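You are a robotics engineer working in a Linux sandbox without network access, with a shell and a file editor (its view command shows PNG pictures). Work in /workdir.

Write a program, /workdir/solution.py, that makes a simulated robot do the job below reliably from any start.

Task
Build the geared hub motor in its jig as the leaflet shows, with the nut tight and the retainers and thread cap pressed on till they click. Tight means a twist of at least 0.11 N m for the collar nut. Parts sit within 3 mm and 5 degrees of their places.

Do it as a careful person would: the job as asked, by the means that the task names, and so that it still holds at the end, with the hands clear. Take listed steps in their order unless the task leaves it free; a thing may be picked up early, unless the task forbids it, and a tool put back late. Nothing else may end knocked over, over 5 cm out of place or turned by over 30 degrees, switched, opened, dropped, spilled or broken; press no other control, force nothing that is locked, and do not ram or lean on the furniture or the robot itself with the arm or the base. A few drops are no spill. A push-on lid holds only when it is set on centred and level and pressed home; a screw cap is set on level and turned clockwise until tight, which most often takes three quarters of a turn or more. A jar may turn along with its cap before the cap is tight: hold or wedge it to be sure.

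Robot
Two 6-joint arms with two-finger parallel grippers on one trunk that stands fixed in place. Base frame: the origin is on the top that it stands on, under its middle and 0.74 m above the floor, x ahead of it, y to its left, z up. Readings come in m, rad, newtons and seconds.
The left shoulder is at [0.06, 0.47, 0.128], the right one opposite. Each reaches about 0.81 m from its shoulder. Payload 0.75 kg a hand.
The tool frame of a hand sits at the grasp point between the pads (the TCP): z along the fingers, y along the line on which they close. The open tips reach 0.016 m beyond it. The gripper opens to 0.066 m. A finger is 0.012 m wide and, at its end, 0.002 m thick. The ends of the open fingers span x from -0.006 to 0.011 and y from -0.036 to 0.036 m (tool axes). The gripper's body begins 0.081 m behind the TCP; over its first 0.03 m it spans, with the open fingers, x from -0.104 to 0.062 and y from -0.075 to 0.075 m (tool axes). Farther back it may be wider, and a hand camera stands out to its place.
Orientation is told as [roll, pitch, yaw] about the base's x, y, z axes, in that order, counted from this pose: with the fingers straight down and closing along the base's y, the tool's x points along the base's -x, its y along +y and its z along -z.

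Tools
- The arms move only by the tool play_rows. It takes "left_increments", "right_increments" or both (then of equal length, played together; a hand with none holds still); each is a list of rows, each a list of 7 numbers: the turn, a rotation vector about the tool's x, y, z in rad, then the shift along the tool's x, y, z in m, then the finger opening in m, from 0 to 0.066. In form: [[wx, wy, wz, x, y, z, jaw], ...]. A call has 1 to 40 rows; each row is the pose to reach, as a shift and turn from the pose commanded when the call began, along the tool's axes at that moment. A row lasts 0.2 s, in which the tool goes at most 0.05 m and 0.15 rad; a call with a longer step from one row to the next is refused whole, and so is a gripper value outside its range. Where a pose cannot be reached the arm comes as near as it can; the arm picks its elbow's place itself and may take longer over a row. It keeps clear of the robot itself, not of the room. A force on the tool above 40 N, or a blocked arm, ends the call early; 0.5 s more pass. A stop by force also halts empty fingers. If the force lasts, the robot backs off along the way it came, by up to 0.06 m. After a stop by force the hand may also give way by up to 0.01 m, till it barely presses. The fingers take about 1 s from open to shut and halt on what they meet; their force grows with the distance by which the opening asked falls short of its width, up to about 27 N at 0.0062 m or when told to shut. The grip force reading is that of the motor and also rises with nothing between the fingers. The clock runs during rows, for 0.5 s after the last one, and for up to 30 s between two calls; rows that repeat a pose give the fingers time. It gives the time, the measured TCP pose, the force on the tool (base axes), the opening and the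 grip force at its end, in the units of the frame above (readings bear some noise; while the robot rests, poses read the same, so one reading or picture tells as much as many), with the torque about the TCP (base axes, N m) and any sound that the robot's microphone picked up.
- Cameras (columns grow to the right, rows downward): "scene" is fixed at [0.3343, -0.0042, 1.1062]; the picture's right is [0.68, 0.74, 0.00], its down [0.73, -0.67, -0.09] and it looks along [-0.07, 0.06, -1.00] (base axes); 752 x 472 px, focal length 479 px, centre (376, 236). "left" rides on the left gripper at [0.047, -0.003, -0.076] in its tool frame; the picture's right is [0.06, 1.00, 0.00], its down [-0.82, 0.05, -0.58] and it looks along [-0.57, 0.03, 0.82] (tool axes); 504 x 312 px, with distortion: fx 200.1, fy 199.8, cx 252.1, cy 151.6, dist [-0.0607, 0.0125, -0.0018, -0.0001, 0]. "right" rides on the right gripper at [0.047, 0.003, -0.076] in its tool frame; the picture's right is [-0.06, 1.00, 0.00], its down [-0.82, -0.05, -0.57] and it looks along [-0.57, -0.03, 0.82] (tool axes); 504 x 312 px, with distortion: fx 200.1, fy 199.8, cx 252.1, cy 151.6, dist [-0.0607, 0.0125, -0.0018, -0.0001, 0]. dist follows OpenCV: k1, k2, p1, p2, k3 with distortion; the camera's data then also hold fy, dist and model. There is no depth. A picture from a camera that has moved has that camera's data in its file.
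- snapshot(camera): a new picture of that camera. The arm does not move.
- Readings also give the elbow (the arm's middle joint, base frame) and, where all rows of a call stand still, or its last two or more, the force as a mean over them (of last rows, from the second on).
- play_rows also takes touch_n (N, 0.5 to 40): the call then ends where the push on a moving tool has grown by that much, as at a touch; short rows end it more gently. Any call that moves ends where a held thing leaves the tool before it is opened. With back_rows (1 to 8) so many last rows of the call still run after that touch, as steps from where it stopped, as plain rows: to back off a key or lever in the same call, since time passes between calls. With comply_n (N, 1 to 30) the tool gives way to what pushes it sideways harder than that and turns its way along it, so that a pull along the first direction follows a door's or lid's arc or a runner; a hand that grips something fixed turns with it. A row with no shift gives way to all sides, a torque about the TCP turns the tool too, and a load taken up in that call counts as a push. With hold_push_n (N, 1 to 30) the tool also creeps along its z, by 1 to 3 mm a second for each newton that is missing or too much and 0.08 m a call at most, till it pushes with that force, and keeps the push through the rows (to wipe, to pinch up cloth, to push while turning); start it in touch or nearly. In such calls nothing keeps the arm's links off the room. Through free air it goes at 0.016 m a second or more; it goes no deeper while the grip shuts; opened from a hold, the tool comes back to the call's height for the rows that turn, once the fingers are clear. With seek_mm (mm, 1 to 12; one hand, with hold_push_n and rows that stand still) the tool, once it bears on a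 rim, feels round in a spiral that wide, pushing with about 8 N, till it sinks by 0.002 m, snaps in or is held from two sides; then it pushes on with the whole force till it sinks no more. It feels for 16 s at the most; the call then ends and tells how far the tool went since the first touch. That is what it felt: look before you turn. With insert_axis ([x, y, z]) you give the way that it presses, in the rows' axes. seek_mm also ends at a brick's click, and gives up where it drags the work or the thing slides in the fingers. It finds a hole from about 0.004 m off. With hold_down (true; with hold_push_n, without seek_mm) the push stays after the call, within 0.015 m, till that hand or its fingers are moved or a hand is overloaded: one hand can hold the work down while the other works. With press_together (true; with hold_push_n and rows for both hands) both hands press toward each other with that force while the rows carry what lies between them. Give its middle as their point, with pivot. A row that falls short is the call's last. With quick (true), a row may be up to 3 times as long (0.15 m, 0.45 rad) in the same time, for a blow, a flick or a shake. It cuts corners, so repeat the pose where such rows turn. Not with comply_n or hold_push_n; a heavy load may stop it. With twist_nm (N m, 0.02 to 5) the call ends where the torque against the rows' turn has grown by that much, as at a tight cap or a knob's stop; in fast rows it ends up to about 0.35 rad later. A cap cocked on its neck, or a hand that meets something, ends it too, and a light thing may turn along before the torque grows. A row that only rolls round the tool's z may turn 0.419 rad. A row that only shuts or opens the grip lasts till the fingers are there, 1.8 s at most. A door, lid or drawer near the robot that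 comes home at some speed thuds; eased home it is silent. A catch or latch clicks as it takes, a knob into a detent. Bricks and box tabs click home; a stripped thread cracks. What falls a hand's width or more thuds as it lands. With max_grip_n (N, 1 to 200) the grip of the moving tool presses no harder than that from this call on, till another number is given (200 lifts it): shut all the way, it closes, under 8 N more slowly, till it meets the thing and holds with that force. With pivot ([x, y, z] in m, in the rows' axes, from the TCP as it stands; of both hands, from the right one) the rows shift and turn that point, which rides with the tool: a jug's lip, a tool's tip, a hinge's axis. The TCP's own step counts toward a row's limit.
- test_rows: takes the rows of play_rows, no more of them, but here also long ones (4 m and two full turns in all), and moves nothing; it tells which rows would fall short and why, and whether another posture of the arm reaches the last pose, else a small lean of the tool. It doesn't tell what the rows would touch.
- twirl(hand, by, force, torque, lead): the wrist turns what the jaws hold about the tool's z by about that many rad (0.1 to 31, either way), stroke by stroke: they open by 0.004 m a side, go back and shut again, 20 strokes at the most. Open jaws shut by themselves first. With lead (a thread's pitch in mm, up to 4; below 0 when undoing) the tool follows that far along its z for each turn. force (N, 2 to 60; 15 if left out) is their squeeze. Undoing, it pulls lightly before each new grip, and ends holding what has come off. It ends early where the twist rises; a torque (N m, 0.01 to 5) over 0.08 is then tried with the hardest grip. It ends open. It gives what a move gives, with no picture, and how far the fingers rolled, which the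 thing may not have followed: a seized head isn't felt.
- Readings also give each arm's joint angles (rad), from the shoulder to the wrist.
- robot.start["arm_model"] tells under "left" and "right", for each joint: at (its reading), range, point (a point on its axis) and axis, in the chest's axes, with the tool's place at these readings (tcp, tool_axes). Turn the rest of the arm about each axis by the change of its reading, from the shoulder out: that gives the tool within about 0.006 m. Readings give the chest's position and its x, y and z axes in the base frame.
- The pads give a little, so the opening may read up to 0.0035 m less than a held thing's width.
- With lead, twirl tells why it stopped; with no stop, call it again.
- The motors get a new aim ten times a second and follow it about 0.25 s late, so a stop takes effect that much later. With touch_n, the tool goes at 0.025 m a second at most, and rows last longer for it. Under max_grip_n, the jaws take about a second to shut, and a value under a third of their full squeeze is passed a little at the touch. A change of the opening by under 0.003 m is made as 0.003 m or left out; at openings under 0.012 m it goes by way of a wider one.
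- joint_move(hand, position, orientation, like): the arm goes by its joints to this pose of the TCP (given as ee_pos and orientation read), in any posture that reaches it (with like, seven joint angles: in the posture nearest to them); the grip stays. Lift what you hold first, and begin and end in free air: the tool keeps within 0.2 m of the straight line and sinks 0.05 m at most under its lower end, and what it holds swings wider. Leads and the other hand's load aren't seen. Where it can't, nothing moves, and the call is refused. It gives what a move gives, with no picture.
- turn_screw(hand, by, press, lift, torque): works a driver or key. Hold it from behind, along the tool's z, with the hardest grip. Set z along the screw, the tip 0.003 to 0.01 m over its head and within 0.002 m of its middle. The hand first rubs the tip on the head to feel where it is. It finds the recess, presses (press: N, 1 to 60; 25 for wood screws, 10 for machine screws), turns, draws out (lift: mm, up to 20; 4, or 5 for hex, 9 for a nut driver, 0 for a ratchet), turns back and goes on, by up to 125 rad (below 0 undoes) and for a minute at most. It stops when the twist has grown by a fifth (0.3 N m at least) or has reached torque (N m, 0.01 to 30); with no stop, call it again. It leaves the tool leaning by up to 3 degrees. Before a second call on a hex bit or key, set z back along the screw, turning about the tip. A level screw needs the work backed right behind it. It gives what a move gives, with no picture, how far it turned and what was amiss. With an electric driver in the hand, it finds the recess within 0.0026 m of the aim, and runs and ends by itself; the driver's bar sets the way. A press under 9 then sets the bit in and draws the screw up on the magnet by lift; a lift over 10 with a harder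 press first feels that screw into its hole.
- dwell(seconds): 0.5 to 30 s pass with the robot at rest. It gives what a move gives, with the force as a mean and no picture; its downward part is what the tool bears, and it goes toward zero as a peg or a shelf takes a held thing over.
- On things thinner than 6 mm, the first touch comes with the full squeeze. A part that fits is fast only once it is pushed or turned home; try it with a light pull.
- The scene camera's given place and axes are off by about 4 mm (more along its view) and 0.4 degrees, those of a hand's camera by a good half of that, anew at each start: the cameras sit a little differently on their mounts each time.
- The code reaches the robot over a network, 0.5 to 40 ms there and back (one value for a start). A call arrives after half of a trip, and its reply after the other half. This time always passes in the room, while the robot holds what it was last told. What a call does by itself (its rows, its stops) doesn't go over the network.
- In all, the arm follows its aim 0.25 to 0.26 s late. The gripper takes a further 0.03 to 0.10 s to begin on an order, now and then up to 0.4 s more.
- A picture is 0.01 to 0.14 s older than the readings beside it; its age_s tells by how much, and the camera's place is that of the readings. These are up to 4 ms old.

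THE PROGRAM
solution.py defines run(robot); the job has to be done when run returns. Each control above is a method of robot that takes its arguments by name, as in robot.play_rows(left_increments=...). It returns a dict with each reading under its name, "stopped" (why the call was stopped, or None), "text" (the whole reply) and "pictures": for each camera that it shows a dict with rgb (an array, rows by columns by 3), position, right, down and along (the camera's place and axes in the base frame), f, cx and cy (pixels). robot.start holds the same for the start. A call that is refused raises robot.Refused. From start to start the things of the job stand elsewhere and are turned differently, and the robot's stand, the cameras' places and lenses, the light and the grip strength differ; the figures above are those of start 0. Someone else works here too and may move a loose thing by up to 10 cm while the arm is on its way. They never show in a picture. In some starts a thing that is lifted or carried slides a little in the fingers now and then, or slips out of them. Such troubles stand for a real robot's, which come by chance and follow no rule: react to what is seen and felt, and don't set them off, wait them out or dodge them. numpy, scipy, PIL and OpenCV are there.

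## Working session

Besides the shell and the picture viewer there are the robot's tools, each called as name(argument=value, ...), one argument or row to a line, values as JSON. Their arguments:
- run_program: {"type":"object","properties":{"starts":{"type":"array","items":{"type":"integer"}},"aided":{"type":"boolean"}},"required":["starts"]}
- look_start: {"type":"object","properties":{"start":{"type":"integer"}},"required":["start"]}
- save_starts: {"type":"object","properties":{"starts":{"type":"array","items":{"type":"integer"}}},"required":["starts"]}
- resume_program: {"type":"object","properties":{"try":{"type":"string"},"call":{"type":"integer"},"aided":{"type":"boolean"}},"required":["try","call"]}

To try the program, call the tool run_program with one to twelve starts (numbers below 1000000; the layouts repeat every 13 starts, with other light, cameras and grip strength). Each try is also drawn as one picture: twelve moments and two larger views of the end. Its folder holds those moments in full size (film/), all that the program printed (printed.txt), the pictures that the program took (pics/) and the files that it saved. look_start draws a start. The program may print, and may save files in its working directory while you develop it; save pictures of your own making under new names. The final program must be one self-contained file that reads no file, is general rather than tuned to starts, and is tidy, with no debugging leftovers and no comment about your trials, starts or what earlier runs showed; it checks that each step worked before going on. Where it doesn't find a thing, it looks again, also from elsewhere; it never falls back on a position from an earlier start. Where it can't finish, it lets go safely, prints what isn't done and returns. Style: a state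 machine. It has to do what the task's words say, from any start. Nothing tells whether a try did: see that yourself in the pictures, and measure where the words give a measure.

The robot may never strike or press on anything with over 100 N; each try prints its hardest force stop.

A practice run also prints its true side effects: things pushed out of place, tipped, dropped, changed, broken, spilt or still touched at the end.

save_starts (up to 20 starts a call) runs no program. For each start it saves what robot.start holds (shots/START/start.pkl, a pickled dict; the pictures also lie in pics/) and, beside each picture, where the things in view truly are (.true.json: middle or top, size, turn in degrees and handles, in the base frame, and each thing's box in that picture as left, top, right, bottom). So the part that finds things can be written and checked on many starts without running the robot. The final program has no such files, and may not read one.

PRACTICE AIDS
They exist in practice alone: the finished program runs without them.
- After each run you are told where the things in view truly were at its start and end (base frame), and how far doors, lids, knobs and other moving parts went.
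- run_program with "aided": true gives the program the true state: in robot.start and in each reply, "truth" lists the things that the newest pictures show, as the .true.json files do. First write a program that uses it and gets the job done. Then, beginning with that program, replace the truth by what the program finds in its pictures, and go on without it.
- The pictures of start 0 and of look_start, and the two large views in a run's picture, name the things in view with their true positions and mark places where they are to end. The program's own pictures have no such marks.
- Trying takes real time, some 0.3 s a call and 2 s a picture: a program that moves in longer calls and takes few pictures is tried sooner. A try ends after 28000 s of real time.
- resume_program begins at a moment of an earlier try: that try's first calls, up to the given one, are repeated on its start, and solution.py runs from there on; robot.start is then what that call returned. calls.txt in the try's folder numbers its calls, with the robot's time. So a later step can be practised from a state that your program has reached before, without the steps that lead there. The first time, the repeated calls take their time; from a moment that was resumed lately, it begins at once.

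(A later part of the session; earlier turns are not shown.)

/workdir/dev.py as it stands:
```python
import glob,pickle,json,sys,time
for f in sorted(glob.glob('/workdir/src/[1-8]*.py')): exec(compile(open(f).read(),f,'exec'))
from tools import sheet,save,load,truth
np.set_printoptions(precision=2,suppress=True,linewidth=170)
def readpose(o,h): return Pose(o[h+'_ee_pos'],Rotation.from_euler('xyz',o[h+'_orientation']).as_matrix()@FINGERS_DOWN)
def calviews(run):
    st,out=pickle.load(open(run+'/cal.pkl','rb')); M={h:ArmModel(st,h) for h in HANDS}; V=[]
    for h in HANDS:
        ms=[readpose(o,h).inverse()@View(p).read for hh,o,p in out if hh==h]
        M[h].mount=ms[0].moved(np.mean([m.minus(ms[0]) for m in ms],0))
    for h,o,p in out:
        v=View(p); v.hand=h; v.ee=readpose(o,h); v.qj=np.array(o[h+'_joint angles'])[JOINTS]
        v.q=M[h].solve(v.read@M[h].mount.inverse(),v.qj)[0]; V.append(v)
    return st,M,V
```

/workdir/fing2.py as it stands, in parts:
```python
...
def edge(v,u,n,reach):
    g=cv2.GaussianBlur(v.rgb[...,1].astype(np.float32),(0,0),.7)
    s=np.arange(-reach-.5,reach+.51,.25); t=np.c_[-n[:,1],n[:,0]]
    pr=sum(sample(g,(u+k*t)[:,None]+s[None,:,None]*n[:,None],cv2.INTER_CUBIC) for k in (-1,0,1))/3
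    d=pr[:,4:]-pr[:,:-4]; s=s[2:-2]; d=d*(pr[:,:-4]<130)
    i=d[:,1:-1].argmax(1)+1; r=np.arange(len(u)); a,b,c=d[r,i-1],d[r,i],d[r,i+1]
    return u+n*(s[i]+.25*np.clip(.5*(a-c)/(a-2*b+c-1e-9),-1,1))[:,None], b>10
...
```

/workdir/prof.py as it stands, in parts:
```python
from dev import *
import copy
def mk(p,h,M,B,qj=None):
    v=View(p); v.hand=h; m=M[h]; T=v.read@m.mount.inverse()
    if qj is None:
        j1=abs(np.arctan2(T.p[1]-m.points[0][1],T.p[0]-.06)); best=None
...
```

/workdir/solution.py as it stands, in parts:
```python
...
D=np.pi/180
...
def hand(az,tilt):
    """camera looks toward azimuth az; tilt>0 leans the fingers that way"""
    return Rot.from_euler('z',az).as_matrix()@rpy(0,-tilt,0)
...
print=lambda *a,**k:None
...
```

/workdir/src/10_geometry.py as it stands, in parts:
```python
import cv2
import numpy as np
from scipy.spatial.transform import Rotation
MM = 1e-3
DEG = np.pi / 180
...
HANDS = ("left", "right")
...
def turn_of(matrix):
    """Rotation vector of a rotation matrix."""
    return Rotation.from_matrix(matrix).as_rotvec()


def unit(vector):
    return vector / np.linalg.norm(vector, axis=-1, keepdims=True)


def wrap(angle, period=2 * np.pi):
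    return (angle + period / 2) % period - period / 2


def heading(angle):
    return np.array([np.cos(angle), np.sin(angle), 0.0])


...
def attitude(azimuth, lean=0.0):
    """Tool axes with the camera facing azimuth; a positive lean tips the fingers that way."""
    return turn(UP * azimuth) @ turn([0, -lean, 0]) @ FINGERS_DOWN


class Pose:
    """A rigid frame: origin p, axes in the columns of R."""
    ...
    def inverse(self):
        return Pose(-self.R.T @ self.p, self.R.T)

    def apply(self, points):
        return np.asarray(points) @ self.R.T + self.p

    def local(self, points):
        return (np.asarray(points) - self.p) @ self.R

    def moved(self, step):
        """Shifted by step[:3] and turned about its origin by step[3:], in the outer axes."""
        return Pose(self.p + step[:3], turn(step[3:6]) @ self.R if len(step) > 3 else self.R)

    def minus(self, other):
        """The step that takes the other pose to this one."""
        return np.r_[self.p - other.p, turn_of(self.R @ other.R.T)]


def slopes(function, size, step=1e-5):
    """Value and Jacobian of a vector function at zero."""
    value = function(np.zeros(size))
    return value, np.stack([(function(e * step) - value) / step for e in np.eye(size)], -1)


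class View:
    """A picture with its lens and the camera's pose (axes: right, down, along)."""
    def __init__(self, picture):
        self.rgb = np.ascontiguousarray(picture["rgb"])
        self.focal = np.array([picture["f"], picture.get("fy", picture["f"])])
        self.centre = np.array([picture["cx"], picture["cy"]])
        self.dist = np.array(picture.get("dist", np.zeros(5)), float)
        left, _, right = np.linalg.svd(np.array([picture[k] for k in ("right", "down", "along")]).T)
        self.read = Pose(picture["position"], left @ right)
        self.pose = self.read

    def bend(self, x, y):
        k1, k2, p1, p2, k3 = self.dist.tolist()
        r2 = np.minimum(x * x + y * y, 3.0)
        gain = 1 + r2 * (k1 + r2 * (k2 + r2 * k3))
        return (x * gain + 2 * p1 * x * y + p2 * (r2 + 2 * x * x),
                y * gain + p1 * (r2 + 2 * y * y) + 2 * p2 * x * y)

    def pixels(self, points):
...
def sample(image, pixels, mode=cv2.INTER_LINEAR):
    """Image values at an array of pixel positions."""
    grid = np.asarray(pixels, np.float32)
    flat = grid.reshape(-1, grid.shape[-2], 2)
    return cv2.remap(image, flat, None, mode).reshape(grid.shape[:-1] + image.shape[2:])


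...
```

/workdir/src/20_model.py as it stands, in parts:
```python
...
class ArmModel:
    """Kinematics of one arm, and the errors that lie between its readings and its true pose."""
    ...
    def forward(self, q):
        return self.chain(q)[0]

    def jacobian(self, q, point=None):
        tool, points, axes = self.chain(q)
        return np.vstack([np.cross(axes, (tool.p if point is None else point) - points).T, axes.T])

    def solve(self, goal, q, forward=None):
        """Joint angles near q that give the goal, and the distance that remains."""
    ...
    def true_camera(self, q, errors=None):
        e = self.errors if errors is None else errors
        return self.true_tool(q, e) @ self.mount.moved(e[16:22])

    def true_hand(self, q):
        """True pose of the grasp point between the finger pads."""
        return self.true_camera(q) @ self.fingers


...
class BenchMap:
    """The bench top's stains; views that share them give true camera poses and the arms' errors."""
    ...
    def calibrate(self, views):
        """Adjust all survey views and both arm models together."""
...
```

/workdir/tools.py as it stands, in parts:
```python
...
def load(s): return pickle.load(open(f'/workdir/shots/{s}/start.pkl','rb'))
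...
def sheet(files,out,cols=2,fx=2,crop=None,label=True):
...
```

```bash
cd /workdir
cat > src/30_edges.py <<'EOF'


# ---------------------------------------------------------------- fitting outlines to pictures

EDGE_STEP = 0.25
EDGE_NOISE = 0.35


class Outline:
    """Points on a body's edges, their tangents, and the change of colour towards the tangent's right."""

    def __init__(self, points, tangents, contrasts):
        self.points = np.asarray(points, float)
        self.tangents = np.broadcast_to(tangents, self.points.shape)
        self.contrasts = np.broadcast_to(contrasts, self.points.shape)

    def only(self, keep):
        return Outline(self.points[keep], self.tangents[keep], self.contrasts[keep])

    @staticmethod
    def join(outlines):
        return Outline(*(np.vstack([getattr(o, name) for o in outlines])
                         for name in ("points", "tangents", "contrasts")))

    def project(self, view, pose):
        """Pixels and unit normals in a view."""
        pixels = view.pixels(pose.apply(self.points))
        along = unit(view.pixels(pose.apply(self.points + 1e-5 * self.tangents)) - pixels + 1e-12)
        return pixels, np.c_[-along[:, 1], along[:, 0]]


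def segment(start, end, count, contrast):
    start, end = np.asarray(start, float), np.asarray(end, float)
    return Outline(np.linspace(start, end, count), unit(end - start), contrast)


def edge_strengths(view, pixels, normals, contrasts, reach):
    """Offsets along the normals and the strength of the expected edge at each; no contrast means any edge."""
    offsets = np.arange(-reach - 0.75, reach + 0.76, EDGE_STEP)
    lines = pixels[:, None] + offsets[:, None] * normals[:, None]
    aside = 0.8 * np.c_[normals[:, 1], -normals[:, 0]][:, None]
    colours = sum(sample(view.smooth(), lines + k * aside, cv2.INTER_CUBIC) for k in (-1, 0, 1)) / 3
    change = colours[:, 4:] - colours[:, :-4]
    expected = (change * contrasts[:, None]).sum(-1)
    return offsets[2:-2], np.where(contrasts.any(-1)[:, None], expected, np.linalg.norm(change, axis=-1) / 3 ** 0.5)


def find_edges(view, pixels, normals, contrasts, reach):
    """The best edge near each pixel and a weight for it."""
    offsets, strength = edge_strengths(view, pixels, normals, contrasts, reach)
    middle = strength[:, 1:-1]
    peaks = (middle >= strength[:, :-2]) & (middle > strength[:, 2:])
    merit = peaks * np.maximum(middle, 0) * np.exp(-0.7 * (offsets[1:-1] / reach) ** 2)
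    rows, best = np.arange(len(pixels)), merit.argmax(1) + 1
    before, peak, after = (strength[rows, best + k] for k in (-1, 0, 1))
    shift = offsets[best] + EDGE_STEP * np.clip(0.5 * (before - after) / (before - 2 * peak + after - 1e-9), -1, 1)
    weight = (merit.max(1) > 0) * np.clip((peak - 3) / 9, 0, 1)
    return pixels + shift[:, None] * normals, weight


class Fit:
    """A body's pose fitted to edges. The columns of freedom are its likely steps away from the guess."""

    def __init__(self, views, outline_of, guess, freedom, reaches=(3, 2, 1.5, 1.5)):
        amounts = np.zeros(freedom.shape[1])
        self.support, self.count = 0.0, 0
        for reach in reaches:
            pose = guess.moved(freedom @ amounts)
            seen = []
            for view in views:
                outline = outline_of(view, pose)
                if len(outline.points):
                    pixels, normals = outline.project(view, pose)
                    seen.append((view, outline.points, normals,
                                 *find_edges(view, pixels, normals, outline.contrasts, reach)))
            if not seen:
                break
            weight = np.concatenate([entry[4] for entry in seen])

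            def misses(step):
                trial = guess.moved(freedom @ (amounts + step))
                return np.concatenate([((view.pixels(trial.apply(points)) - found) * normals).sum(1)
                                       for view, points, normals, found, _ in seen])

            miss, J = slopes(misses, len(amounts), 1e-3)
            step = np.zeros(len(amounts))
            for scale in np.geomspace(reach, 0.3 * reach, 5):
                trust = weight / (1 + ((miss + J @ step) / scale) ** 2) ** 2 / EDGE_NOISE ** 2 / 4
                normal = J.T @ (J * trust[:, None]) + np.eye(len(amounts))
                step = -np.linalg.solve(normal, J.T @ (trust * miss) + amounts)
            amounts = amounts + step
            self.count = len(miss)
            self.support = np.mean(weight * (np.abs(miss + J @ step) < 0.6))
        self.pose = guess.moved(freedom @ amounts)


def freedom(shift, twist=(0, 0, 0), axes=np.eye(3)):
    """Likely shifts along and turns about the given axes, as steps of a pose."""
    steps = np.kron(np.eye(2), axes) * np.r_[shift, twist]
    return steps[:, steps.any(0)]


FINGER_EDGES = np.array([[[14.22, 12.04, -8], [9.89, 3.34, 13]],
                         [[7, 0, 15.9], [1.5, 0, 15.7]],
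                         [[-1.34, 0.23, 13], [-13.44, 3.57, -20]]]) * MM


def finger_outline(width):
    edges = []
    for side in (-1, 1):
        for ends, count in zip(FINGER_EDGES, (20, 8, 24)):
            start, end = ((ends + [0, width / 2, 0]) * [1, side, 1])[::side]
            edges.append(segment(start, end, count, [0, 1, 0]))
    return Outline.join(edges)


def find_fingers(views, mount, width):
    """The hand's pose in its camera's axes, from the open fingers' outline in the mean of some views."""
    mean = copy.copy(views[0])
    mean.rgb, mean.blurred = np.mean([view.rgb for view in views], 0), None
    mean.pose = Pose(CAMERA_ON_HAND + [0, mount.p[1], 0], mount.R)
    outline = finger_outline(width)
    fit = Fit([mean], lambda view, pose: outline, Pose(), freedom([3 * MM] * 3, [0.3 * DEG] * 3), (14, 7, 3, 1.5, 1.5))
    return mean.pose.inverse() @ fit.pose, fit.support
EOF
python - <<'EOF'
import re
s=open('/workdir/src/10_geometry.py').read()
s=s.replace("import cv2\n","import copy\n\nimport cv2\n",1)
s=s.replace("""        self.pose = self.read

""","""        self.pose = self.read
        self.blurred = None

    def smooth(self):
        if self.blurred is None:
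            self.blurred = cv2.GaussianBlur(self.rgb.astype(np.float32), (0, 0), 0.6)
        return self.blurred

""",1)
open('/workdir/src/10_geometry.py','w').write(s)
EOF
python - <<'EOF'
from dev import *
for run in ('0','4','11'):
    st,M,V=calviews('runs/006_start'+run)
    for h in HANDS:
        for k in range(2):
            vs=[v for v in V if v.hand==h][k::3]
            F,s=find_fingers(vs,M[h].mount,.066); c=F.inverse()
            print(run,h,c.p*1000,turn_of(c.R@M[h].mount.R.T)/DEG,round(s,2))
EOF
```

```text
0 left [ 47.68  -4.52 -73.71] [-0.08  0.   -0.32] 1.0
0 left [ 47.68  -4.55 -73.7 ] [-0.1  -0.01 -0.33] 1.0
0 right [ 48.35   3.44 -76.4 ] [ 0.12 -0.06  0.  ] 1.0
0 right [ 48.34   3.43 -76.4 ] [ 0.1  -0.06  0.01] 1.0
4 left [ 49.3   -4.1  -79.76] [-0.11 -0.1  -0.2 ] 1.0
4 left [ 49.33  -4.06 -79.76] [-0.09 -0.11 -0.18] 1.0
4 right [ 45.3    3.63 -75.09] [-0.1   0.09  0.22] 1.0
4 right [ 45.3    3.63 -75.06] [-0.1   0.09  0.21] 1.0
11 left [ 47.33  -5.12 -73.71] [-0.05  0.07 -0.05] 1.0
11 left [ 47.33  -5.1  -73.71] [-0.05  0.08 -0.03] 1.0
11 right [ 46.04   3.33 -73.54] [ 0.12  0.05 -0.03] 1.0
11 right [ 46.04   3.34 -73.56] [ 0.12  0.05 -0.01] 1.0
```

```bash
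cd /workdir && cat > src/50_arm.py <<'EOF'


# ---------------------------------------------------------------- moving an arm

OPEN = 0.066
FRICTION_BAND = np.array([2.3, 8.0, 6.0, 0.8, 0.5, 0.5]) * 1e-3
ROW_SHIFT, ROW_TURN = 0.035, 0.11


class Setback(Exception):
    """A step did not work as planned."""


class Arm:
    """One arm with its gripper and camera. Goals are true poses of the hand."""

    def __init__(self, robot, hand):
        self.robot, self.hand = robot, hand
        self.model = ArmModel(robot.start, hand)
        self.note(robot.start)
        self.model.mount = self.read.inverse() @ View(robot.start["pictures"][hand]).read
        self.model.fingers = self.model.mount.inverse()
        self.aim = self.q.copy()
        self.lag = np.zeros(6)
        self.side = np.zeros(6)
        self.jaw = OPEN

    def note(self, reply):
        self.reply = {key: value for key, value in reply.items() if key != "pictures"}
        angles = reply[self.hand + "_orientation"]
        self.read = Pose(reply[self.hand + "_ee_pos"], Rotation.from_euler("xyz", angles).as_matrix() @ FINGERS_DOWN)
        self.q = self.model.solve(self.read, np.array(reply[self.hand + "_joint angles"])[JOINTS])[0]
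        self.width = reply[self.hand + "_gripper_width"]

    @property
    def pose(self):
        return self.model.true_hand(self.q)

    def joints_for(self, goal, near=None):
        return self.model.solve(goal, self.q if near is None else near, self.model.true_hand)[0]

    def play(self, aims, jaws=None, **options):
        """Send joint aims as rows."""
        jaws = [self.jaw] * len(aims) if jaws is None else jaws
        for first in range(0, len(aims), 40):
            origin = self.model.forward(self.aim).inverse()
            steps = [origin @ self.model.forward(aim) for aim in aims[first:first + 40]]
            rows = [[*turn_of(step.R).tolist(), *step.p.tolist(), float(jaw)] for step, jaw in zip(steps, jaws[first:])]
            self.note(self.robot.play_rows(**{self.hand + "_increments": rows}, **options))
            self.aim, self.jaw = np.array(aims[first + len(rows) - 1]), rows[-1][-1]
            if self.reply["stopped"]:
                self.aim = self.q.copy()
                raise Setback(f"the {self.hand} arm was stopped: {self.reply['stopped']}")

    def follow(self, path, learn=True, rest=0):
        """Run through joint angles, aiming beyond each joint's friction in the way that it goes."""
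        start, last, aims = self.q, self.q, []
        for q in path:
            moving = np.abs(q - last) > 4e-4
            self.side = np.where(moving, np.sign(q - last), self.side)
            last = np.where(moving, q, last)
            aims.append(q + self.lag + self.side * FRICTION_BAND)
        self.play(aims + aims[-1:] * rest)
        if learn:
            moved = np.abs(self.q - start) > 1.5e-3
            self.lag += moved * (self.aim - self.q - self.side * FRICTION_BAND - self.lag)

    def glide(self, q, pace=1.0):
        """Go to joint angles on a straight way in joint space."""
        knots = [self.model.forward(knot) for knot in np.linspace(self.q, q, 7)]
        steps = np.array([b.minus(a) for a, b in zip(knots, knots[1:])])
        longest = max(np.linalg.norm(steps[:, :3], axis=1).max() / ROW_SHIFT,
                      np.linalg.norm(steps[:, 3:], axis=1).max() / ROW_TURN)
        self.follow(np.linspace(self.q, q, int(6 * longest / pace) + 2)[1:])

    def line(self, goal, stride=0.02, **options):
        """Go to a pose on a straight line, by a stride a row."""
        start, path = self.pose, [self.q]
        step = goal.minus(start)
        count = int(max(np.linalg.norm(step[:3]) / stride, np.linalg.norm(step[3:]) / ROW_TURN)) + 1
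        for n in range(1, count + 1):
            path.append(self.joints_for(start.moved(step * n / count), path[-1]))
        self.follow(path[1:], **options)

    def grip(self, jaw, **options):
        self.play([self.aim] * 2, [jaw] * 2, **options)

    def snapshot(self):
        view = View(self.robot.snapshot(camera=self.hand)["pictures"][self.hand])
        view.hand, view.width = self.hand, self.width
        view.q = self.model.solve(view.read @ self.model.mount.inverse(), self.q)[0]
        view.pose = self.model.true_camera(view.q)
        return view
EOF
cat > devlib.py <<'EOF'


# ---- development only
import pickle, time, sys, os
np.set_printoptions(precision=2, suppress=True, linewidth=200)
_LOG = open('log.txt', 'w')
def log(*a): print(*a, file=_LOG, flush=True)
class Spy:
    def __init__(s, robot): s.r = robot; s.start = robot.start; s.n = 0; s.Refused = robot.Refused; s.rec = []
    def __getattr__(s, name):
        def f(**k):
            o = getattr(s.r, name)(**k); s.n += 1
            s.rec.append((name, k, {a: b for a, b in o.items() if a != 'pictures'}))
            return o
        return f
class _P(pickle.Pickler):
    def persistent_id(s, o): return 'robot' if isinstance(o, Spy) else None
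    def reducer_override(s, o):
        if isinstance(o, View): o.blurred = None
        if isinstance(o, type) and globals().get(o.__name__) is o and o.__module__ == Pose.__module__: return (eval, (o.__name__,))
        return NotImplemented
def dump(path, obj):
    with open(path, 'wb') as f: _P(f).dump(obj)
def undump(path, spy=None):
    class U(pickle.Unpickler):
        def persistent_load(s, i): return spy
        def find_class(s, m, n):
            if n == 'eval': return lambda k: globals()[k]
            return super().find_class(m, n)
    return U(open(path, 'rb')).load()
EOF
cat > build.py <<'EOF'
import sys,glob
parts=sorted(glob.glob('/workdir/src/[1-8]*.py'))
parts+=['/workdir/devlib.py',sys.argv[1]] if len(sys.argv)>1 else sorted(glob.glob('/workdir/src/9*.py'))
src=''.join(open(p).read() for p in parts); compile(src,'solution.py','exec')
open('/workdir/solution.py','w').write(src); print(len(src.splitlines()),'lines')
EOF
cat >> dev.py <<'EOF'
exec(open('/workdir/devlib.py').read().replace("open('log.txt', 'w')","sys.stdout"))
EOF
mkdir -p exp; cat > exp/e1.py <<'EOF'
SURVEY=[(.30,-.40,.17,10,-25),(.33,-.27,.14,-50,-10),(.30,-.13,.17,30,-25),(.27,-.02,.15,90,0),(.20,-.08,.15,140,-5),(.24,-.17,.12,160,10),(.25,-.27,.14,175,-10),(.22,-.40,.15,170,0),(.24,-.33,.12,80,-20),(.28,-.2,.2,50,15)]
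def mirror(hand,x,y,z,az,lean):
    s=1 if hand=='right' else -1
    return Pose([x,y*s,z],attitude(az*DEG*s,lean*DEG))
def seed(arm,goal):
    s=1 if arm.hand=='right' else -1
    d=goal.p-arm.model.points[0]; b=np.arctan2(d[1],d[0]); az=np.arctan2(-goal.R[1,0]+goal.R[1,2]*0,-goal.R[0,0])
    return np.array([s*b,0,1.6,0,1.5,s*wrap(b-az)])
def goto(arm,goal):
    q=arm.joints_for(goal,seed(arm,goal)); arm.glide(q); return q
def survey(robot):
    arms={h:Arm(robot,h) for h in HANDS}; V=[]
    for h in HANDS: goto(arms[h],mirror(h,.36,-.42,.24,0,0))
    for h in HANDS:
        for s in SURVEY:
            q=goto(arms[h],mirror(h,*s)); V.append(arms[h].snapshot()); log(h,s,q,(arms[h].q-q)*1000,arms[h].lag*1000)
        goto(arms[h],mirror(h,.36,-.42,.24,0,0))
    B=BenchMap({h:arms[h].model for h in HANDS}); log(B.calibrate(V))
    for h in HANDS:
        m=arms[h].model; m.fingers,s=find_fingers([v for v in V if v.hand==h],m.mount,.066); log(h,s,m.fingers.inverse().p*1000,m.errors/np.r_[[DEG]*9,[MM]*3,[DEG]*2,[MM]*5,[DEG]*3])
    return arms,B
def run(robot):
    robot=Spy(robot); arms,B=survey(robot); dump('survey.pkl',(arms,B)); log('calls',robot.n)
    L,R=arms['left'],arms['right']; out=[]
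    goto(L,Pose([.33,.10,.17],attitude(-90*DEG,52*DEG)))
    for az,jaw in ((0,.066),(0,.012),(90,.066),(90,.012),(45,.035),(-90,.035)):
        goto(R,Pose([.33,-.10,.09],attitude(az*DEG,0))); R.grip(jaw); v=L.snapshot(); out.append((v,R.pose,R.width))
    dump('hand.pkl',out); goto(L,mirror('left',.36,-.42,.24,0,0))
    rng=np.random.default_rng(0); D=[]
    for i in range(14):
        g=Pose([rng.uniform(.17,.3),rng.uniform(-.2,.04),rng.uniform(.1,.14)],attitude(rng.uniform(20,120)*DEG,rng.uniform(0,25)*DEG))
        goto(R,g.moved(UP*.04)); e=[]
        def rec(t): e.append(R.pose.minus(g)[:3]*1000); D.append((t,R.aim.copy(),R.q.copy(),R.side.copy(),R.reply))
        R.line(g,.01); rec('line'); R.note(robot.dwell(seconds=1)); rec('dwell')
        for k in range(2): R.line(g); rec('again')
        g=g.moved(-UP*.01); R.line(g,.003); rec('down')
        log(np.array(e).ravel())
    dump('D.pkl',D)
EOF
python build.py exp/e1.py
```

```text
634 lines
```

run_program(
  starts=[0],
)

```text
start 0: the program ran to its end; ended at 204 s after 148 calls; force stops 0; side effects: none; picture: runs/009_start0/film.png
truly, at the start (base frame, m): drive cover middle [0.31, -0.119, 0.009], turned 90.0 degrees; sealed bearing middle [0.157, -0.111, 0.005], turned 121.0 degrees; long axle middle [0.065, -0.235, 0.101], turned 90.0 degrees; planet carrier middle [0.295, -0.278, 0.019], turned 61.0 degrees; planet gear middle [0.158, -0.186, 0.006], turned 77.0 degrees; planet gear middle [0.198, -0.254, 0.006], turned 71.0 degrees; planet gear middle [0.101, -0.345, 0.006], turned 58.0 degrees; rotor bell middle [0.065, -0.15, 0.034], turned 90.0 degrees; small stator middle [0.3, 0.19, 0.019], turned 85.0 degrees; hub shell middle [0.013, 0.153, 0.046], turned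 70.0 degrees; top cover middle [0.309, 0.307, 0.008], turned 93.0 degrees; sealed bearing middle [0.178, 0.17, 0.005], turned 122.0 degrees; dust seal middle [0.206, 0.344, 0.005], turned 107.0 degrees; brass spacer middle [0.208, 0.233, 0.007], turned 60.0 degrees; thick washer middle [0.2, 0.425, 0.016], turned 90.0 degrees; gear retainer middle [0.272, 0.124, 0.005], turned 80.0 degrees
truly, at the end (base frame, m): drive cover middle [0.31, -0.119, 0.009], turned 90.0 degrees; sealed bearing middle [0.157, -0.111, 0.005], turned 121.0 degrees; long axle middle [0.065, -0.235, 0.101], turned 90.0 degrees; planet carrier middle [0.295, -0.278, 0.019], turned 61.0 degrees; planet gear middle [0.158, -0.186, 0.006], turned 77.0 degrees; planet gear middle [0.198, -0.254, 0.006], turned 71.0 degrees; planet gear middle [0.101, -0.345, 0.006], turned 58.0 degrees; rotor bell middle [0.065, -0.15, 0.034], turned 90.0 degrees; small stator middle [0.3, 0.19, 0.019], turned 85.0 degrees; hub shell middle [0.013, 0.153, 0.046], turned 70.0 degrees; top cover middle [0.309, 0.307, 0.008], turned 93.0 degrees; sealed bearing middle [0.178, 0.17, 0.005], turned 122.0 degrees; dust seal middle [0.206, 0.344, 0.005], turned 107.0 degrees; brass spacer middle [0.208, 0.233, 0.007], turned 60.0 degrees; thick washer middle [0.2, 0.425, 0.016], turned 90.0 degrees; gear retainer middle [0.272, 0.124, 0.005], turned 80.0 degrees
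```

```bash
cd /workdir; cat runs/009_start0/log.txt; python - <<'EOF'
from dev import *
H=undump('runs/009_start0/hand.pkl')
ims=[]
for i,(v,P,w) in enumerate(H):
    # rectified onto the hand's mid plane facing the camera
    n=P.local(v.pose.p); a=np.arange(-130,130,.4)*MM; z=np.arange(-170,30,.4)*MM
    ax=0 if abs(n[1])>abs(n[0]) else 1
    G=np.zeros((len(z),len(a),3)); G[...,ax]=a[None]; G[...,2]=z[:,None]
    im=sample(v.rgb,v.pixels(P.apply(G)),cv2.INTER_CUBIC)[...,::-1]; im=(255*(im/255.)**.6).astype(np.uint8).copy()
    for t in range(-120,130,20): cv2.line(im,(int((t+130)/.4),0),(int((t+130)/.4),500),(0,0,255) if t==0 else (255,200,0),1)
    for t in range(-160,30,20): cv2.line(im,(0,int((t+170)/.4)),(650,int((t+170)/.4)),(0,0,255) if t==0 else (255,200,0),1)
    cv2.putText(im,f'{"xy"[ax]} cam {np.round(n*1000)}',(5,15),0,.5,(0,255,255),1); ims.append(im)
sheet(ims,'v/a.png',3,1)
sheet([(255*(v.rgb[...,::-1]/255.)**.6).astype(np.uint8) for v,_,_ in H],'v/b.png',2,1.8)
EOF
```

```text
left (0.3, -0.4, 0.17, 10, -25) [ 0.26 -0.05  1.89  0.04  1.74  0.08] [10.63 -6.82  0.56 -0.92 -7.04  4.77] [ 1.8  -2.35  3.75 -5.4   3.78  5.52]
left (0.33, -0.27, 0.14, -50, -10) [ 0.54 -0.02  1.9   0.18  1.29  1.35] [ 1.51 -4.09  7.96 -5.4   4.25  0.69] [ 0.29  1.74 -4.21 -0.   -0.47  4.83]
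left (0.3, -0.13, 0.17, 30, -25) [0.88 0.49 1.12 0.16 1.93 0.39] [ 3.08  3.9  -7.25 -4.02 -0.79  9.68] [-2.79 -2.16  3.03  4.02  0.32 -4.85]
left (0.27, -0.02, 0.15, 90, 0) [ 1.13  0.5   1.11 -0.    1.53 -0.44] [-0.66  2.97 -3.91  0.11  5.41 -2.87] [-2.12 -5.13  6.95  3.91 -5.09 -1.98]
left (0.2, -0.08, 0.15, 140, -5) [ 1.27  0.23  1.53 -0.08  1.41 -1.16] [ 0.31  8.43  1.61 -2.51  1.4   6.99] [ -2.43 -13.57   5.34   6.42  -6.49  -8.97]
left (0.24, -0.17, 0.12, 160, 10) [ 0.94  0.06  1.87  0.18  1.26 -1.92] [-1.62 -3.75  2.94 -4.3  -7.18 -3.57] [-0.81 -9.82  2.4  10.72  0.69 -5.4 ]
left (0.25, -0.27, 0.14, 175, -10) [ 0.92 -0.29  2.19 -0.16  1.16 -2.08] [-0.47 -8.61  2.88 15.71 -1.99 -4.27] [-0.34 -1.21 -0.49 -4.99  2.68 -1.13]
left (0.22, -0.4, 0.15, 170, 0) [ 0.41 -0.6   2.37 -0.    1.37 -2.55] [-2.77 -9.95 -0.86 -4.46 -3.09 -3.87] [ 2.43  8.74  0.37 -0.53  5.77  2.73]
left (0.24, -0.33, 0.12, 80, -20) [ 0.82 -0.16  2.17 -0.19  1.44 -0.52] [6.03 3.36 5.05 0.43 2.37 3.68] [-3.6   5.38 -4.68 -0.96  3.4  -0.94]
left (0.28, -0.2, 0.2, 50, 15) [ 0.89 -0.2   1.91 -0.    1.17  0.02] [-0.44  6.6   6.9  -7.18 -1.57  2.11] [ -3.17  -1.22 -11.57   6.22   4.97  -3.05]
right (0.3, -0.4, 0.17, 10, -25) [ 0.26 -0.05  1.89  0.04  1.74  0.08] [  6.41  -8.22   2.55  -0.7  -13.66   6.42] [ 3.91  4.05 -6.03 -7.75 12.51  3.73]
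right (0.33, -0.27, 0.14, -50, -10) [ 0.54 -0.02  1.9   0.18  1.29  1.35] [ 3.9  -3.06  3.53 -1.74 13.99 -2.33] [ 0.01  7.11 -9.57 -6.01 -1.48  6.06]
right (0.3, -0.13, 0.17, 30, -25) [0.88 0.49 1.12 0.16 1.93 0.39] [ -0.05   1.64   1.64  -4.14 -10.71   7.66] [  0.06   5.47 -11.21  -1.86   9.23  -1.6 ]
right (0.27, -0.02, 0.15, 90, 0) [ 1.13  0.5   1.11 -0.    1.53 -0.44] [  2.75   8.34 -13.42  -3.06  21.29   4.66] [ -2.69  -2.87   2.21   1.2  -12.06  -6.26]
right (0.2, -0.08, 0.15, 140, -5) [ 1.27  0.23  1.53 -0.08  1.41 -1.16] [ -2.8    0.69   7.23  -1.98 -10.29   1.63] [ 0.11 -3.55 -5.01  3.17 -1.77 -7.89]
right (0.24, -0.17, 0.12, 160, 10) [ 0.94  0.06  1.87  0.18  1.26 -1.92] [ 3.22 -0.58 -1.22  0.85 -5.3  -0.21] [-3.11 -2.98 -3.8   2.32  3.53 -7.67]
right (0.25, -0.27, 0.14, 175, -10) [ 0.92 -0.29  2.19 -0.16  1.16 -2.08] [ -9.74  -9.93   5.7   14.12  -4.87 -12.59] [  6.63   6.96  -9.49 -11.8    8.4    4.91]
right (0.22, -0.4, 0.15, 170, 0) [ 0.41 -0.6   2.37 -0.    1.37 -2.55] [ 0.89 -3.1  -0.5  -6.22 -5.56  0.2 ] [ 5.74 10.05 -8.99 -5.58 13.96  4.72]
right (0.24, -0.33, 0.12, 80, -20) [ 0.82 -0.16  2.17 -0.19  1.44 -0.52] [ 4.83  7.   -6.11  0.43  9.69 -3.53] [ 0.91  3.05 -2.88 -6.02  4.27  8.24]
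right (0.28, -0.2, 0.2, 50, 15) [ 0.89 -0.2   1.91 -0.    1.17  0.02] [ 0.84 -2.76  7.17 -8.43 11.58  7.57] [  0.07   5.81 -10.05   2.41  -7.31   0.68]
(1946, np.float64(0.3923158386420643))
left 1.0 [ 47.71  -4.53 -73.71] [-0.45  0.36  0.21  0.92  1.1  -1.47 -0.01  0.   -0.1   0.69  0.23  0.05  0.07 -0.35 -0.04 -0.1  -0.61 -0.82 -0.56 -0.11 -0.04  0.01]
right 1.0 [ 48.27   3.41 -76.5 ] [ 0.56  0.05 -0.33 -1.07  0.08  0.66 -0.    0.04 -0.04 -0.69 -0.23 -0.66 -0.17 -0.02 -0.27  0.27  0.3   0.45  0.09  0.07 -0.22  0.  ]
calls 44
[-0.29  0.13  2.37 -0.29  0.13  2.27 -0.2   0.24 -1.75  0.41  0.33 -0.86  0.58  0.27  1.32]
[ 0.12  0.67  1.24  0.12  0.67  0.94 -0.47 -0.22 -1.25  0.01  0.   -1.73  0.64  0.95  0.49]
[-1.62 -1.32 -0.11 -1.52 -1.31 -0.31  0.17 -0.8  -0.9   1.25  0.41  0.01  1.12  0.85  2.09]
[ 2.5  -0.08  0.38  2.5  -0.08  0.28  1.5  -0.48 -2.63  0.39  0.5  -2.64  0.58 -0.09  1.06]
[-1.62  0.6   0.59 -1.62  0.5   0.39  1.1  -0.46 -0.36  0.98  0.33 -0.28 -1.19 -0.15  0.42]
[ 2.01 -0.02  0.73  2.01 -0.02  0.63 -0.51  0.18 -5.88 -0.11  0.19 -1.36  0.68 -1.13  2.41]
[-0.83  1.49  4.15 -1.64  1.78  3.54 -0.02 -1.13 -0.16  0.55  0.29 -0.16 -0.96 -0.92  0.12]
[ 0.83  0.68  4.3   0.83  0.57  4.09  0.61  0.15 -0.53 -0.98  0.05 -0.93  0.1  -0.64  0.76]
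[ 0.68 -1.11  2.11  0.88 -1.3   2.02 -1.32  0.1  -2.2  -1.03  0.01 -0.19  0.02  0.33  2.31]
[ 1.19  0.15  2.3   1.09  0.45  1.89 -0.31  0.72 -0.35 -0.19 -0.06 -1.33 -0.43 -0.22  0.35]
[-0.12 -1.05 -2.24 -0.22 -1.35 -2.84 -0.31 -0.56 -1.94  0.08  0.54 -0.54 -0.34  0.27  1.55]
[ 0.02  0.92  1.82  0.01  1.01  1.71  0.42 -0.29 -2.19 -0.09  0.22 -2.09 -0.4  -0.38  0.31]
[ 0.48 -0.81  1.86  0.28 -1.11  1.36 -0.73  1.21 -1.35  0.49  0.11 -0.65 -0.26  0.74  1.65]
[ 0.54 -0.57  2.58  0.54 -0.57  2.28  0.73 -0.37 -0.52  0.14  0.25 -0.2   0.32 -0.65 -0.03]
```

View /workdir/v/a.png

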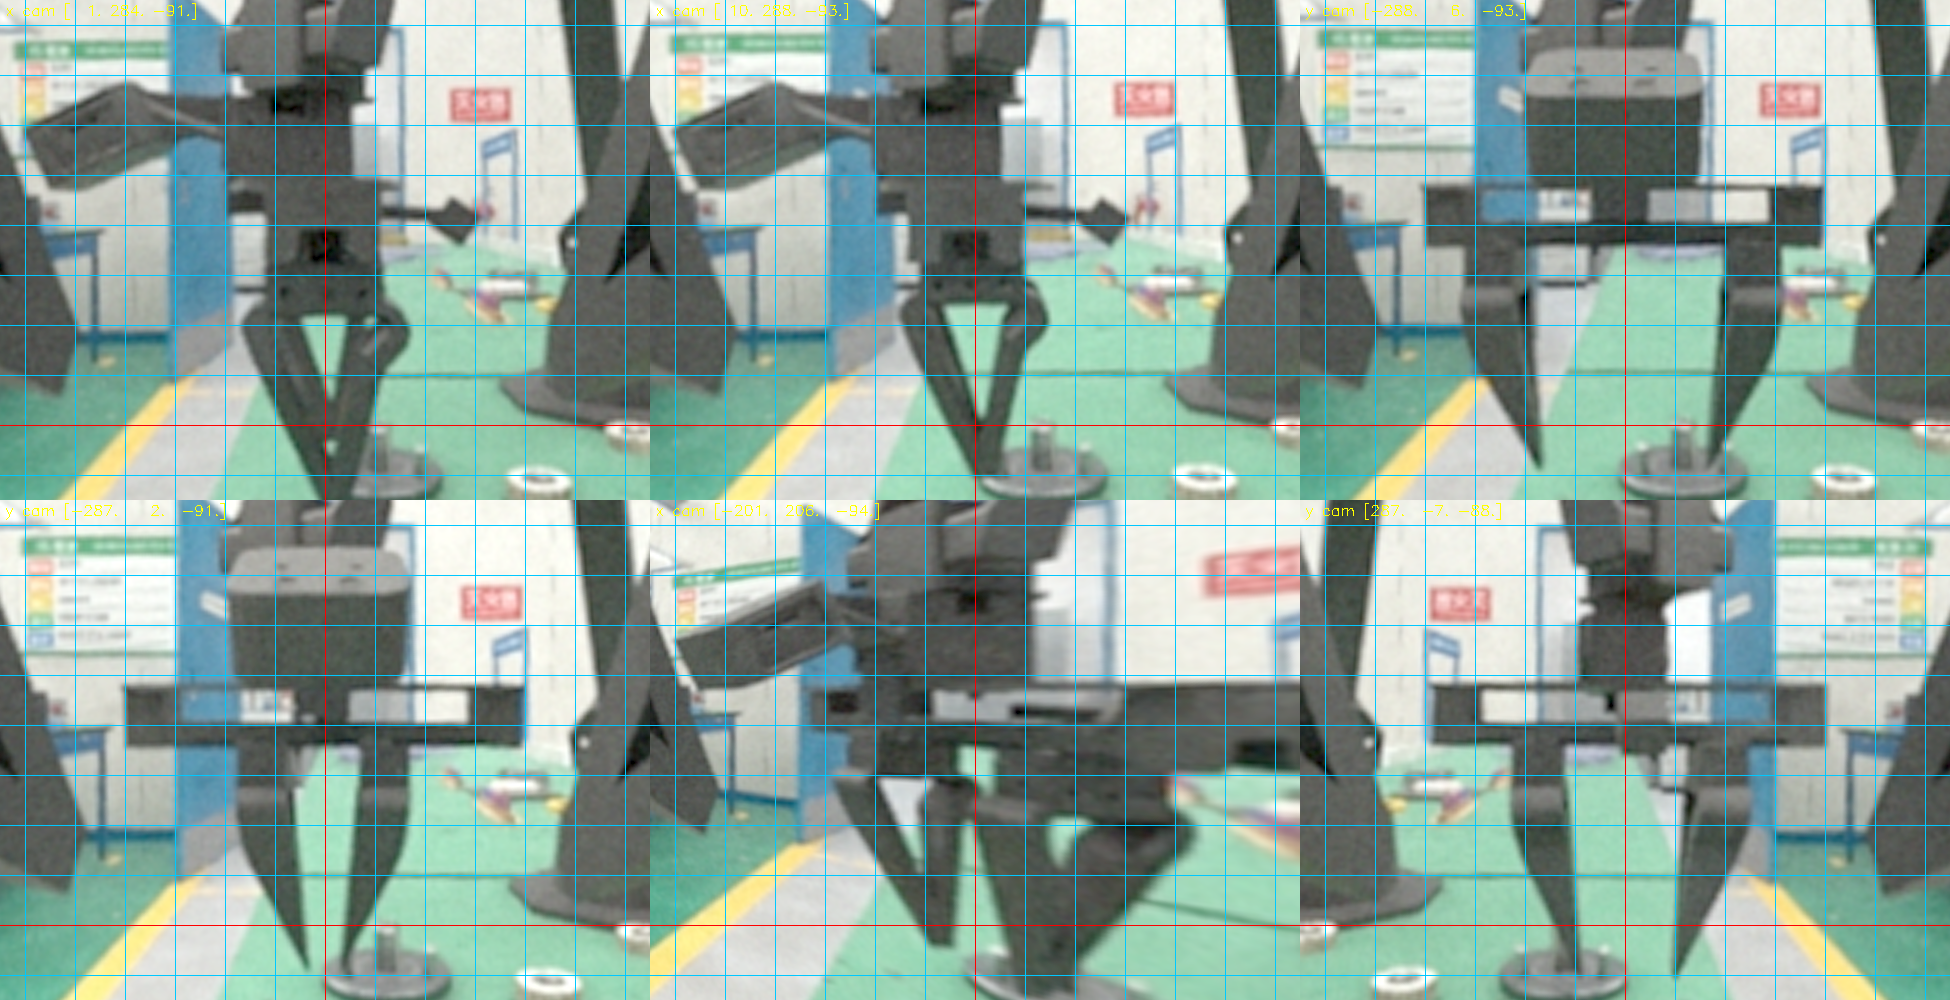

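```bash
cd /workdir && python - <<'EOF'
from dev import *
arms,B=undump('runs/009_start0/survey.pkl'); m=arms['right'].model
D=undump('runs/009_start0/D.pkl')
X=[];Y=[]
for t,aim,q,side,r in D:
    tau=m.jacobian(q).T@np.r_[r['right_ft_force'],r['right_wrist_torque']]
    X.append((aim-q)*1000);Y.append(tau)
    if len(X)<=30: print(t.ljust(6),(aim-q)*1000,side.astype(int),tau)
X=np.array(X).reshape(14,5,6);Y=np.array(Y).reshape(14,5,6)
x=(X-X.mean(1,keepdims=True)).reshape(-1,6); y=(Y-Y.mean(1,keepdims=True)).reshape(-1,6)
print('K',(x*y).sum(0)/(x*x).sum(0)*1000,[np.corrcoef(x[:,j],y[:,j])[0,1].round(2) for j in range(6)])
EOF
```

```text
line   [-0.49 15.17  2.22  2.5  -5.18 -6.79] [ 1  1  1 -1 -1  1] [-0.1  -0.42 -0.59 -0.08 -0.07  0.01]
dwell  [-0.49 15.01  2.04  2.58 -4.86 -6.92] [ 1  1  1 -1 -1  1] [ 0.01 -0.78 -1.07 -0.08 -0.27  0.03]
again  [-6.55 11.44  0.32  7.14 -1.39 -9.17] [-1  1  1  1 -1 -1] [ 0.04 -0.51 -0.13 -0.01  0.07  0.02]
again  [-4.21 -8.46 -9.5   3.39 -0.84 -5.03] [-1 -1 -1  1  1 -1] [ 0.09  0.96  0.6   0.13 -0.1   0.02]
down   [ 1.7  10.86  8.81 -1.08 -9.56  2.24] [ 1  1  1 -1 -1  1] [-0.12 -0.22 -0.31 -0.03  0.02  0.03]
line   [-3.04 13.66 -1.78  3.89  1.05 -3.29] [-1  1  1  1 -1 -1] [ 0.57 -0.33 -0.51  0.16 -0.13 -0.02]
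dwell  [-2.56 13.17 -2.15  2.3   1.47 -1.69] [-1  1  1  1 -1 -1] [ 0.1  -0.69 -0.69  0.06 -0.1  -0.  ]
again  [ 3.25 -5.52 -0.44 -4.39 -3.85  4.36] [ 1 -1  1 -1 -1  1] [-0.16 -0.46 -1.57  0.11 -0.8   0.05]
again  [ 3.11 -4.95 -2.43 -4.29 -0.75  0.44] [ 1 -1  1 -1 -1  1] [-0.24  0.35 -0.47  0.   -0.35  0.05]
down   [ 0.55 13.44 -1.4   5.42  4.49 -5.73] [ 1  1  1  1 -1 -1] [ 0.37 -0.59 -0.37  0.11  0.03 -0.02]
line   [  4.56  13.45   1.08 -10.36  -0.46  13.1 ] [ 1  1  1 -1 -1  1] [ 0.09 -0.4  -0.58  0.04 -0.09  0.02]
dwell  [ 4.13 13.9  -0.52 -8.53  2.17 11.46] [ 1  1  1 -1 -1  1] [ 0.26 -0.65 -0.59  0.09 -0.   -0.01]
again  [  0.19  13.98 -15.    -6.72   2.7    7.51] [-1  1 -1 -1 -1  1] [-0.39  0.11  1.23 -0.02  0.82  0.05]
again  [  0.02  11.66 -13.53   0.89   6.28  -1.35] [-1  1 -1  1  1 -1] [0.   0.36 1.47 0.17 0.66 0.02]
down   [-0.18 12.42  4.03  4.43  0.4  -5.38] [-1  1  1  1 -1  1] [-0.09 -0.6  -0.65 -0.03 -0.03  0.02]
line   [-4.54  8.64  4.85  6.65 -6.34 -1.05] [-1  1  1 -1 -1  1] [ 0.12 -0.67 -0.7   0.09 -0.15  0.04]
dwell  [-4.54  8.56  4.62  6.66 -6.05 -1.07] [-1  1  1 -1 -1  1] [ 0.   -0.77 -0.78 -0.   -0.17  0.01]
again  [  3.04 -11.91   3.49   8.84  -4.73   6.05] [ 1 -1  1  1 -1  1] [-0.    0.04 -1.18 -0.07 -0.83  0.  ]
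again  [  1.34 -11.16 -11.46   6.4    3.44   3.52] [ 1 -1 -1  1  1  1] [-0.19  0.81  1.12 -0.08  0.5  -0.02]
down   [ 3.19  7.29  6.74  2.72 -5.45  2.83] [ 1  1  1 -1 -1  1] [ 0.12 -0.6  -0.74  0.11 -0.22  0.03]
line   [ 1.17 11.98  2.8  -0.37 -1.28  4.57] [ 1  1  1  1 -1 -1] [-0.01 -0.53 -0.49 -0.03  0.04 -0.01]
dwell  [ 1.32 12.01  2.05 -0.49 -0.59  4.87] [ 1  1  1  1 -1 -1] [ 0.32 -0.56 -0.74  0.16 -0.08 -0.01]
again  [-3.39 10.4   3.75  5.51 -2.4  -3.55] [-1  1  1 -1 -1  1] [-0.37 -0.43 -0.47 -0.14 -0.05  0.01]
again  [-1.28 -6.25  1.82  7.12  2.6  -6.98] [-1 -1  1  1 -1 -1] [-0.27  0.16 -1.04 -0.1  -0.63 -0.  ]
down   [-0.5  15.51 -2.51  8.03  6.61 -7.71] [ 1  1  1  1 -1 -1] [-0.05 -0.5  -0.67  0.06 -0.06  0.03]
line   [-4.61  7.96  6.78  8.98 -9.02 -0.16] [-1  1  1  1 -1 -1] [ 0.   -1.56 -1.1   0.01 -0.13 -0.02]
dwell  [-4.61  7.91  6.53  8.97 -8.72 -0.13] [-1  1  1  1 -1 -1] [-0.02 -1.34 -1.16 -0.01 -0.27 -0.02]
again  [ -1.23 -15.76   0.69   9.25  -1.82  -4.7 ] [ 1 -1  1  1 -1  1] [-0.17 -0.35 -1.49  0.01 -0.99  0.02]
again  [ -7.19 -16.75 -14.22  11.86   3.53 -10.45] [-1 -1 -1  1  1 -1] [-0.12  1.21  0.62 -0.07 -0.07 -0.  ]
down   [-1.87  3.73 -1.62  6.   -2.96 -4.03] [-1  1  1  1 -1 -1] [ 0.2  -1.15 -1.28  0.12 -0.45 -0.02]
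K [  9.89 -47.42 -84.69  -3.78  25.75  -0.1 ] [np.float64(0.12), np.float64(-0.76), np.float64(-0.76), np.float64(-0.13), np.float64(0.26), np.float64(-0.02)]
```

```bash
cd /workdir && python - <<'EOF'
from dev import *
arms,B=undump('runs/009_start0/survey.pkl'); m=arms['right'].model
D=undump('runs/009_start0/D.pkl')
for a,b in list(zip(D,D[1:]))[:34]:
    if b[0] in('again','down'):
        qa,qb=(np.array(x[4]['right_joint angles'])[JOINTS] for x in (a,b))
        print(b[0].ljust(6),'daim',(b[1]-a[1])*1000,'dq',(b[2]-a[2])*1000,'dj',(qb-qa)*1000, 'dpose cmd',m.forward(b[1]).minus(m.forward(a[1]))*1000,'act',m.forward(b[2]).minus(m.forward(a[2]))*1000)
EOF
```

```text
again  daim [-7.15  4.86  1.69  4.92 -4.47 -4.47] dq [-1.09  8.44  3.41  0.36 -7.94 -2.22] dj [-2.  7.  5. -2. -9. -1.] dpose cmd [ 1.57 -0.99 -2.41 -1.48  4.95 -4.04] act [ 0.1   0.1  -4.   -4.08  2.72  2.99]
again  daim [  0.   -19.73 -13.91  -0.     4.79  -1.38] dq [-2.34  0.17 -4.09  3.75  4.24 -5.51] dj [-2.  0. -4.  4.  4. -6.] dpose cmd [  1.82   3.73  11.75  25.97 -12.37   0.03] act [ 0.6   0.1   0.9  -0.72  1.86 -0.  ]
down   daim [  5.52  31.95  31.8  -11.74 -33.16  19.58] dq [ -0.39  12.63  13.49  -7.27 -24.44  12.31] dj [  2.  12.  13.  -7. -23.  14.] dpose cmd [ -3.44  -3.56 -20.41 -25.76  10.14   1.47] act [ 0.2 -0.1 -7.8  0.   0.  -2. ]
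again  daim [  7.32 -18.66   8.55 -10.57 -10.3    7.33] dq [ 1.51  0.03  6.85 -3.88 -4.98  1.27] dj [ 2.  0.  7. -6. -6.  2.] dpose cmd [ -1.84   0.21   6.26  12.17 -16.9    2.41] act [-0.6  -0.9  -2.2  -3.65 -1.8   0.81]
again  daim [ 1.68 -0.    1.33 -6.68 -4.9  -0.  ] dq [ 1.82 -0.56  3.32 -6.78 -8.    3.92] dj [ 2.  0.  2. -7. -7.  3.] dpose cmd [ 0.48  0.21 -0.27 -0.51 -7.43  3.11] act [ 0.5   0.2  -0.5   1.08 -7.01 -0.78]
down   daim [ -0.09  27.26  17.62   5.79 -27.41  -4.34] dq [  2.46   8.86  16.59  -3.93 -32.66   1.83] dj [  1.   7.  19.  -1. -34.  -2.] dpose cmd [ -0.22   0.02 -17.06 -13.51  11.05  -2.29] act [ 0.7   0.9  -7.8   3.01 -7.55 -2.81]
again  daim [ -5.76   4.46 -16.24  -2.07  -3.7    5.55] dq [-1.82  4.38 -1.76 -3.87 -4.24  9.5 ] dj [ 0.  4.  0. -7. -5. 12.] dpose cmd [ 4.87  3.35  4.02 13.47 -9.19 -9.6 ] act [ 1.7   0.5  -0.6   2.04 -2.4  -8.7 ]
again  daim [ 0.23  0.53 -4.08  5.24  4.16 -6.59] dq [ 0.4   2.84 -5.54 -2.38  0.59  2.27] dj [ 0.  1. -5.  0.  0.  0.] dpose cmd [-0.47  0.76  0.81  0.27  3.29  3.83] act [ 1.1   1.2   0.9   1.15 -2.77 -1.  ]
down   daim [  0.06  10.89  35.58   0.35 -35.47   2.61] dq [  0.27  10.13  18.03  -3.18 -29.58   6.64] dj [  0.  11.  17.  -3. -30.   7.] dpose cmd [ -3.01  -2.89 -13.74  -7.38   9.29   3.88] act [-0.1   0.4  -7.9   2.14 -0.19  0.61]
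again  daim [  9.07 -20.76   9.22   2.63  -9.08   9.05] dq [  1.49  -0.28  10.35   0.44 -10.4    1.93] dj [  2.   0.   8.   0. -11.   2.] dpose cmd [-4.94  0.89  7.52 21.46 -1.3   0.11] act [-1.   -0.4  -2.9   0.63  0.75  0.17]
again  daim [ -0.    -0.   -13.35   0.     2.62   7.09] dq [ 1.69 -0.75  1.6   2.44 -5.55  9.62] dj [ 1.  0.  0.  3. -5.  9.] dpose cmd [ 0.74  2.84  4.3  11.08 -1.57 -7.12] act [-1.1   1.    0.    6.11  2.56 -7.97]
down   daim [  1.31  24.01  30.6   -4.51 -23.28   0.24] dq [ -0.53   5.57  12.4   -0.83 -14.38   0.93] dj [  0.   5.  16.  -1. -16.   1.] dpose cmd [ -0.85  -3.62 -21.02 -31.39   3.83   3.47] act [ 0.2  -0.6  -6.3  -3.56  0.46 -0.34]
again  daim [-5.71  0.06  1.9  -9.87 -3.73 11.54] dq [ -1.     1.67   0.2  -15.87  -1.92  19.95] dj [ -2.   2.   0. -16.  -2.  19.] dpose cmd [  3.2   -1.27  -0.65  -2.2   -6.19 -13.42] act [  2.7   -1.    -0.8   -5.86  -8.12 -14.41]
again  daim [  0.   -17.59   0.     9.08  -1.12 -10.12] dq [-2.11 -0.94  1.93  7.47 -6.12 -6.7 ] dj [-3.  0.  2.  9. -5. -8.] dpose cmd [-1.16  0.89  5.82 20.36 -2.94  6.13] act [-0.1   0.8   0.1   7.27  2.12  0.81]
down   daim [  6.81  30.26  21.36   3.01 -31.37  -7.31] dq [  6.03   8.5   25.69   2.09 -35.38  -6.57] dj [  7.   8.  24.   1. -35.  -7.] dpose cmd [ -2.33   0.02 -14.99 -18.28   7.55   8.83] act [-2.1  -0.5  -9.3   0.79 -2.02  7.46]
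again  daim [  8.28 -21.94  13.1    0.19 -13.12   2.86] dq [  4.9    1.72  18.94  -0.09 -20.01   7.43] dj [  5.   0.  23.   0. -24.   7.] dpose cmd [-4.39  0.58  7.8  20.48 -6.75  3.94] act [-2.5   0.2  -6.5  -0.93  1.95 -4.44]
again  daim [ -5.82  -7.72 -18.1    0.     8.2   -6.54] dq [ 0.14 -6.73 -3.2  -2.6   2.84 -0.79] dj [ 0. -7. -5. -2.  7.  0.] dpose cmd [ 3.71  1.33 10.07 16.69 -7.94  1.39] act [ 0.4   0.    4.5   5.82 -5.01  1.59]
down   daim [  0.03  20.72  33.58   4.13 -26.7   -3.08] dq [ -5.29   0.24  20.99   9.99 -20.21  -9.49] dj [ -3.   0.  21.  10. -21. -10.] dpose cmd [ -1.28  -2.05 -21.35 -24.8   12.11  -0.86] act [ 0.8  -1.3  -6.2   2.24  6.63 -0.01]
again  daim [-9.24  5.15  7.52  1.77 -7.44 -1.72] dq [-7.36  3.52  7.61  1.09 -3.24 -5.41] dj [-7.  4.  7.  1. -3. -6.] dpose cmd [ 2.66 -2.62 -4.16 -3.84  3.44 -9.49] act [ 1.6  -2.9  -3.7  -6.12  3.7  -3.05]
again  daim [  7.43   0.89 -13.62   0.    -2.97   6.13] dq [ 0.79 -0.16  1.38  0.8  -9.92  3.93] dj [ 2.  0.  0.  0. -9.  6.] dpose cmd [-0.    5.51  3.97 12.83 -7.3   0.98] act [ 0.6   1.4   0.    7.1  -3.69 -4.95]
down   daim [  0.05  13.25  30.28   3.32 -24.17  -4.67] dq [ -0.28  12.08  18.11   7.06 -21.04  -2.84] dj [  0.  12.  17.   7. -21.  -2.] dpose cmd [ -2.92  -4.4  -13.94 -15.8   10.67  -0.75] act [-1.5  -1.2  -9.7  -5.19  8.63 -3.85]
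```

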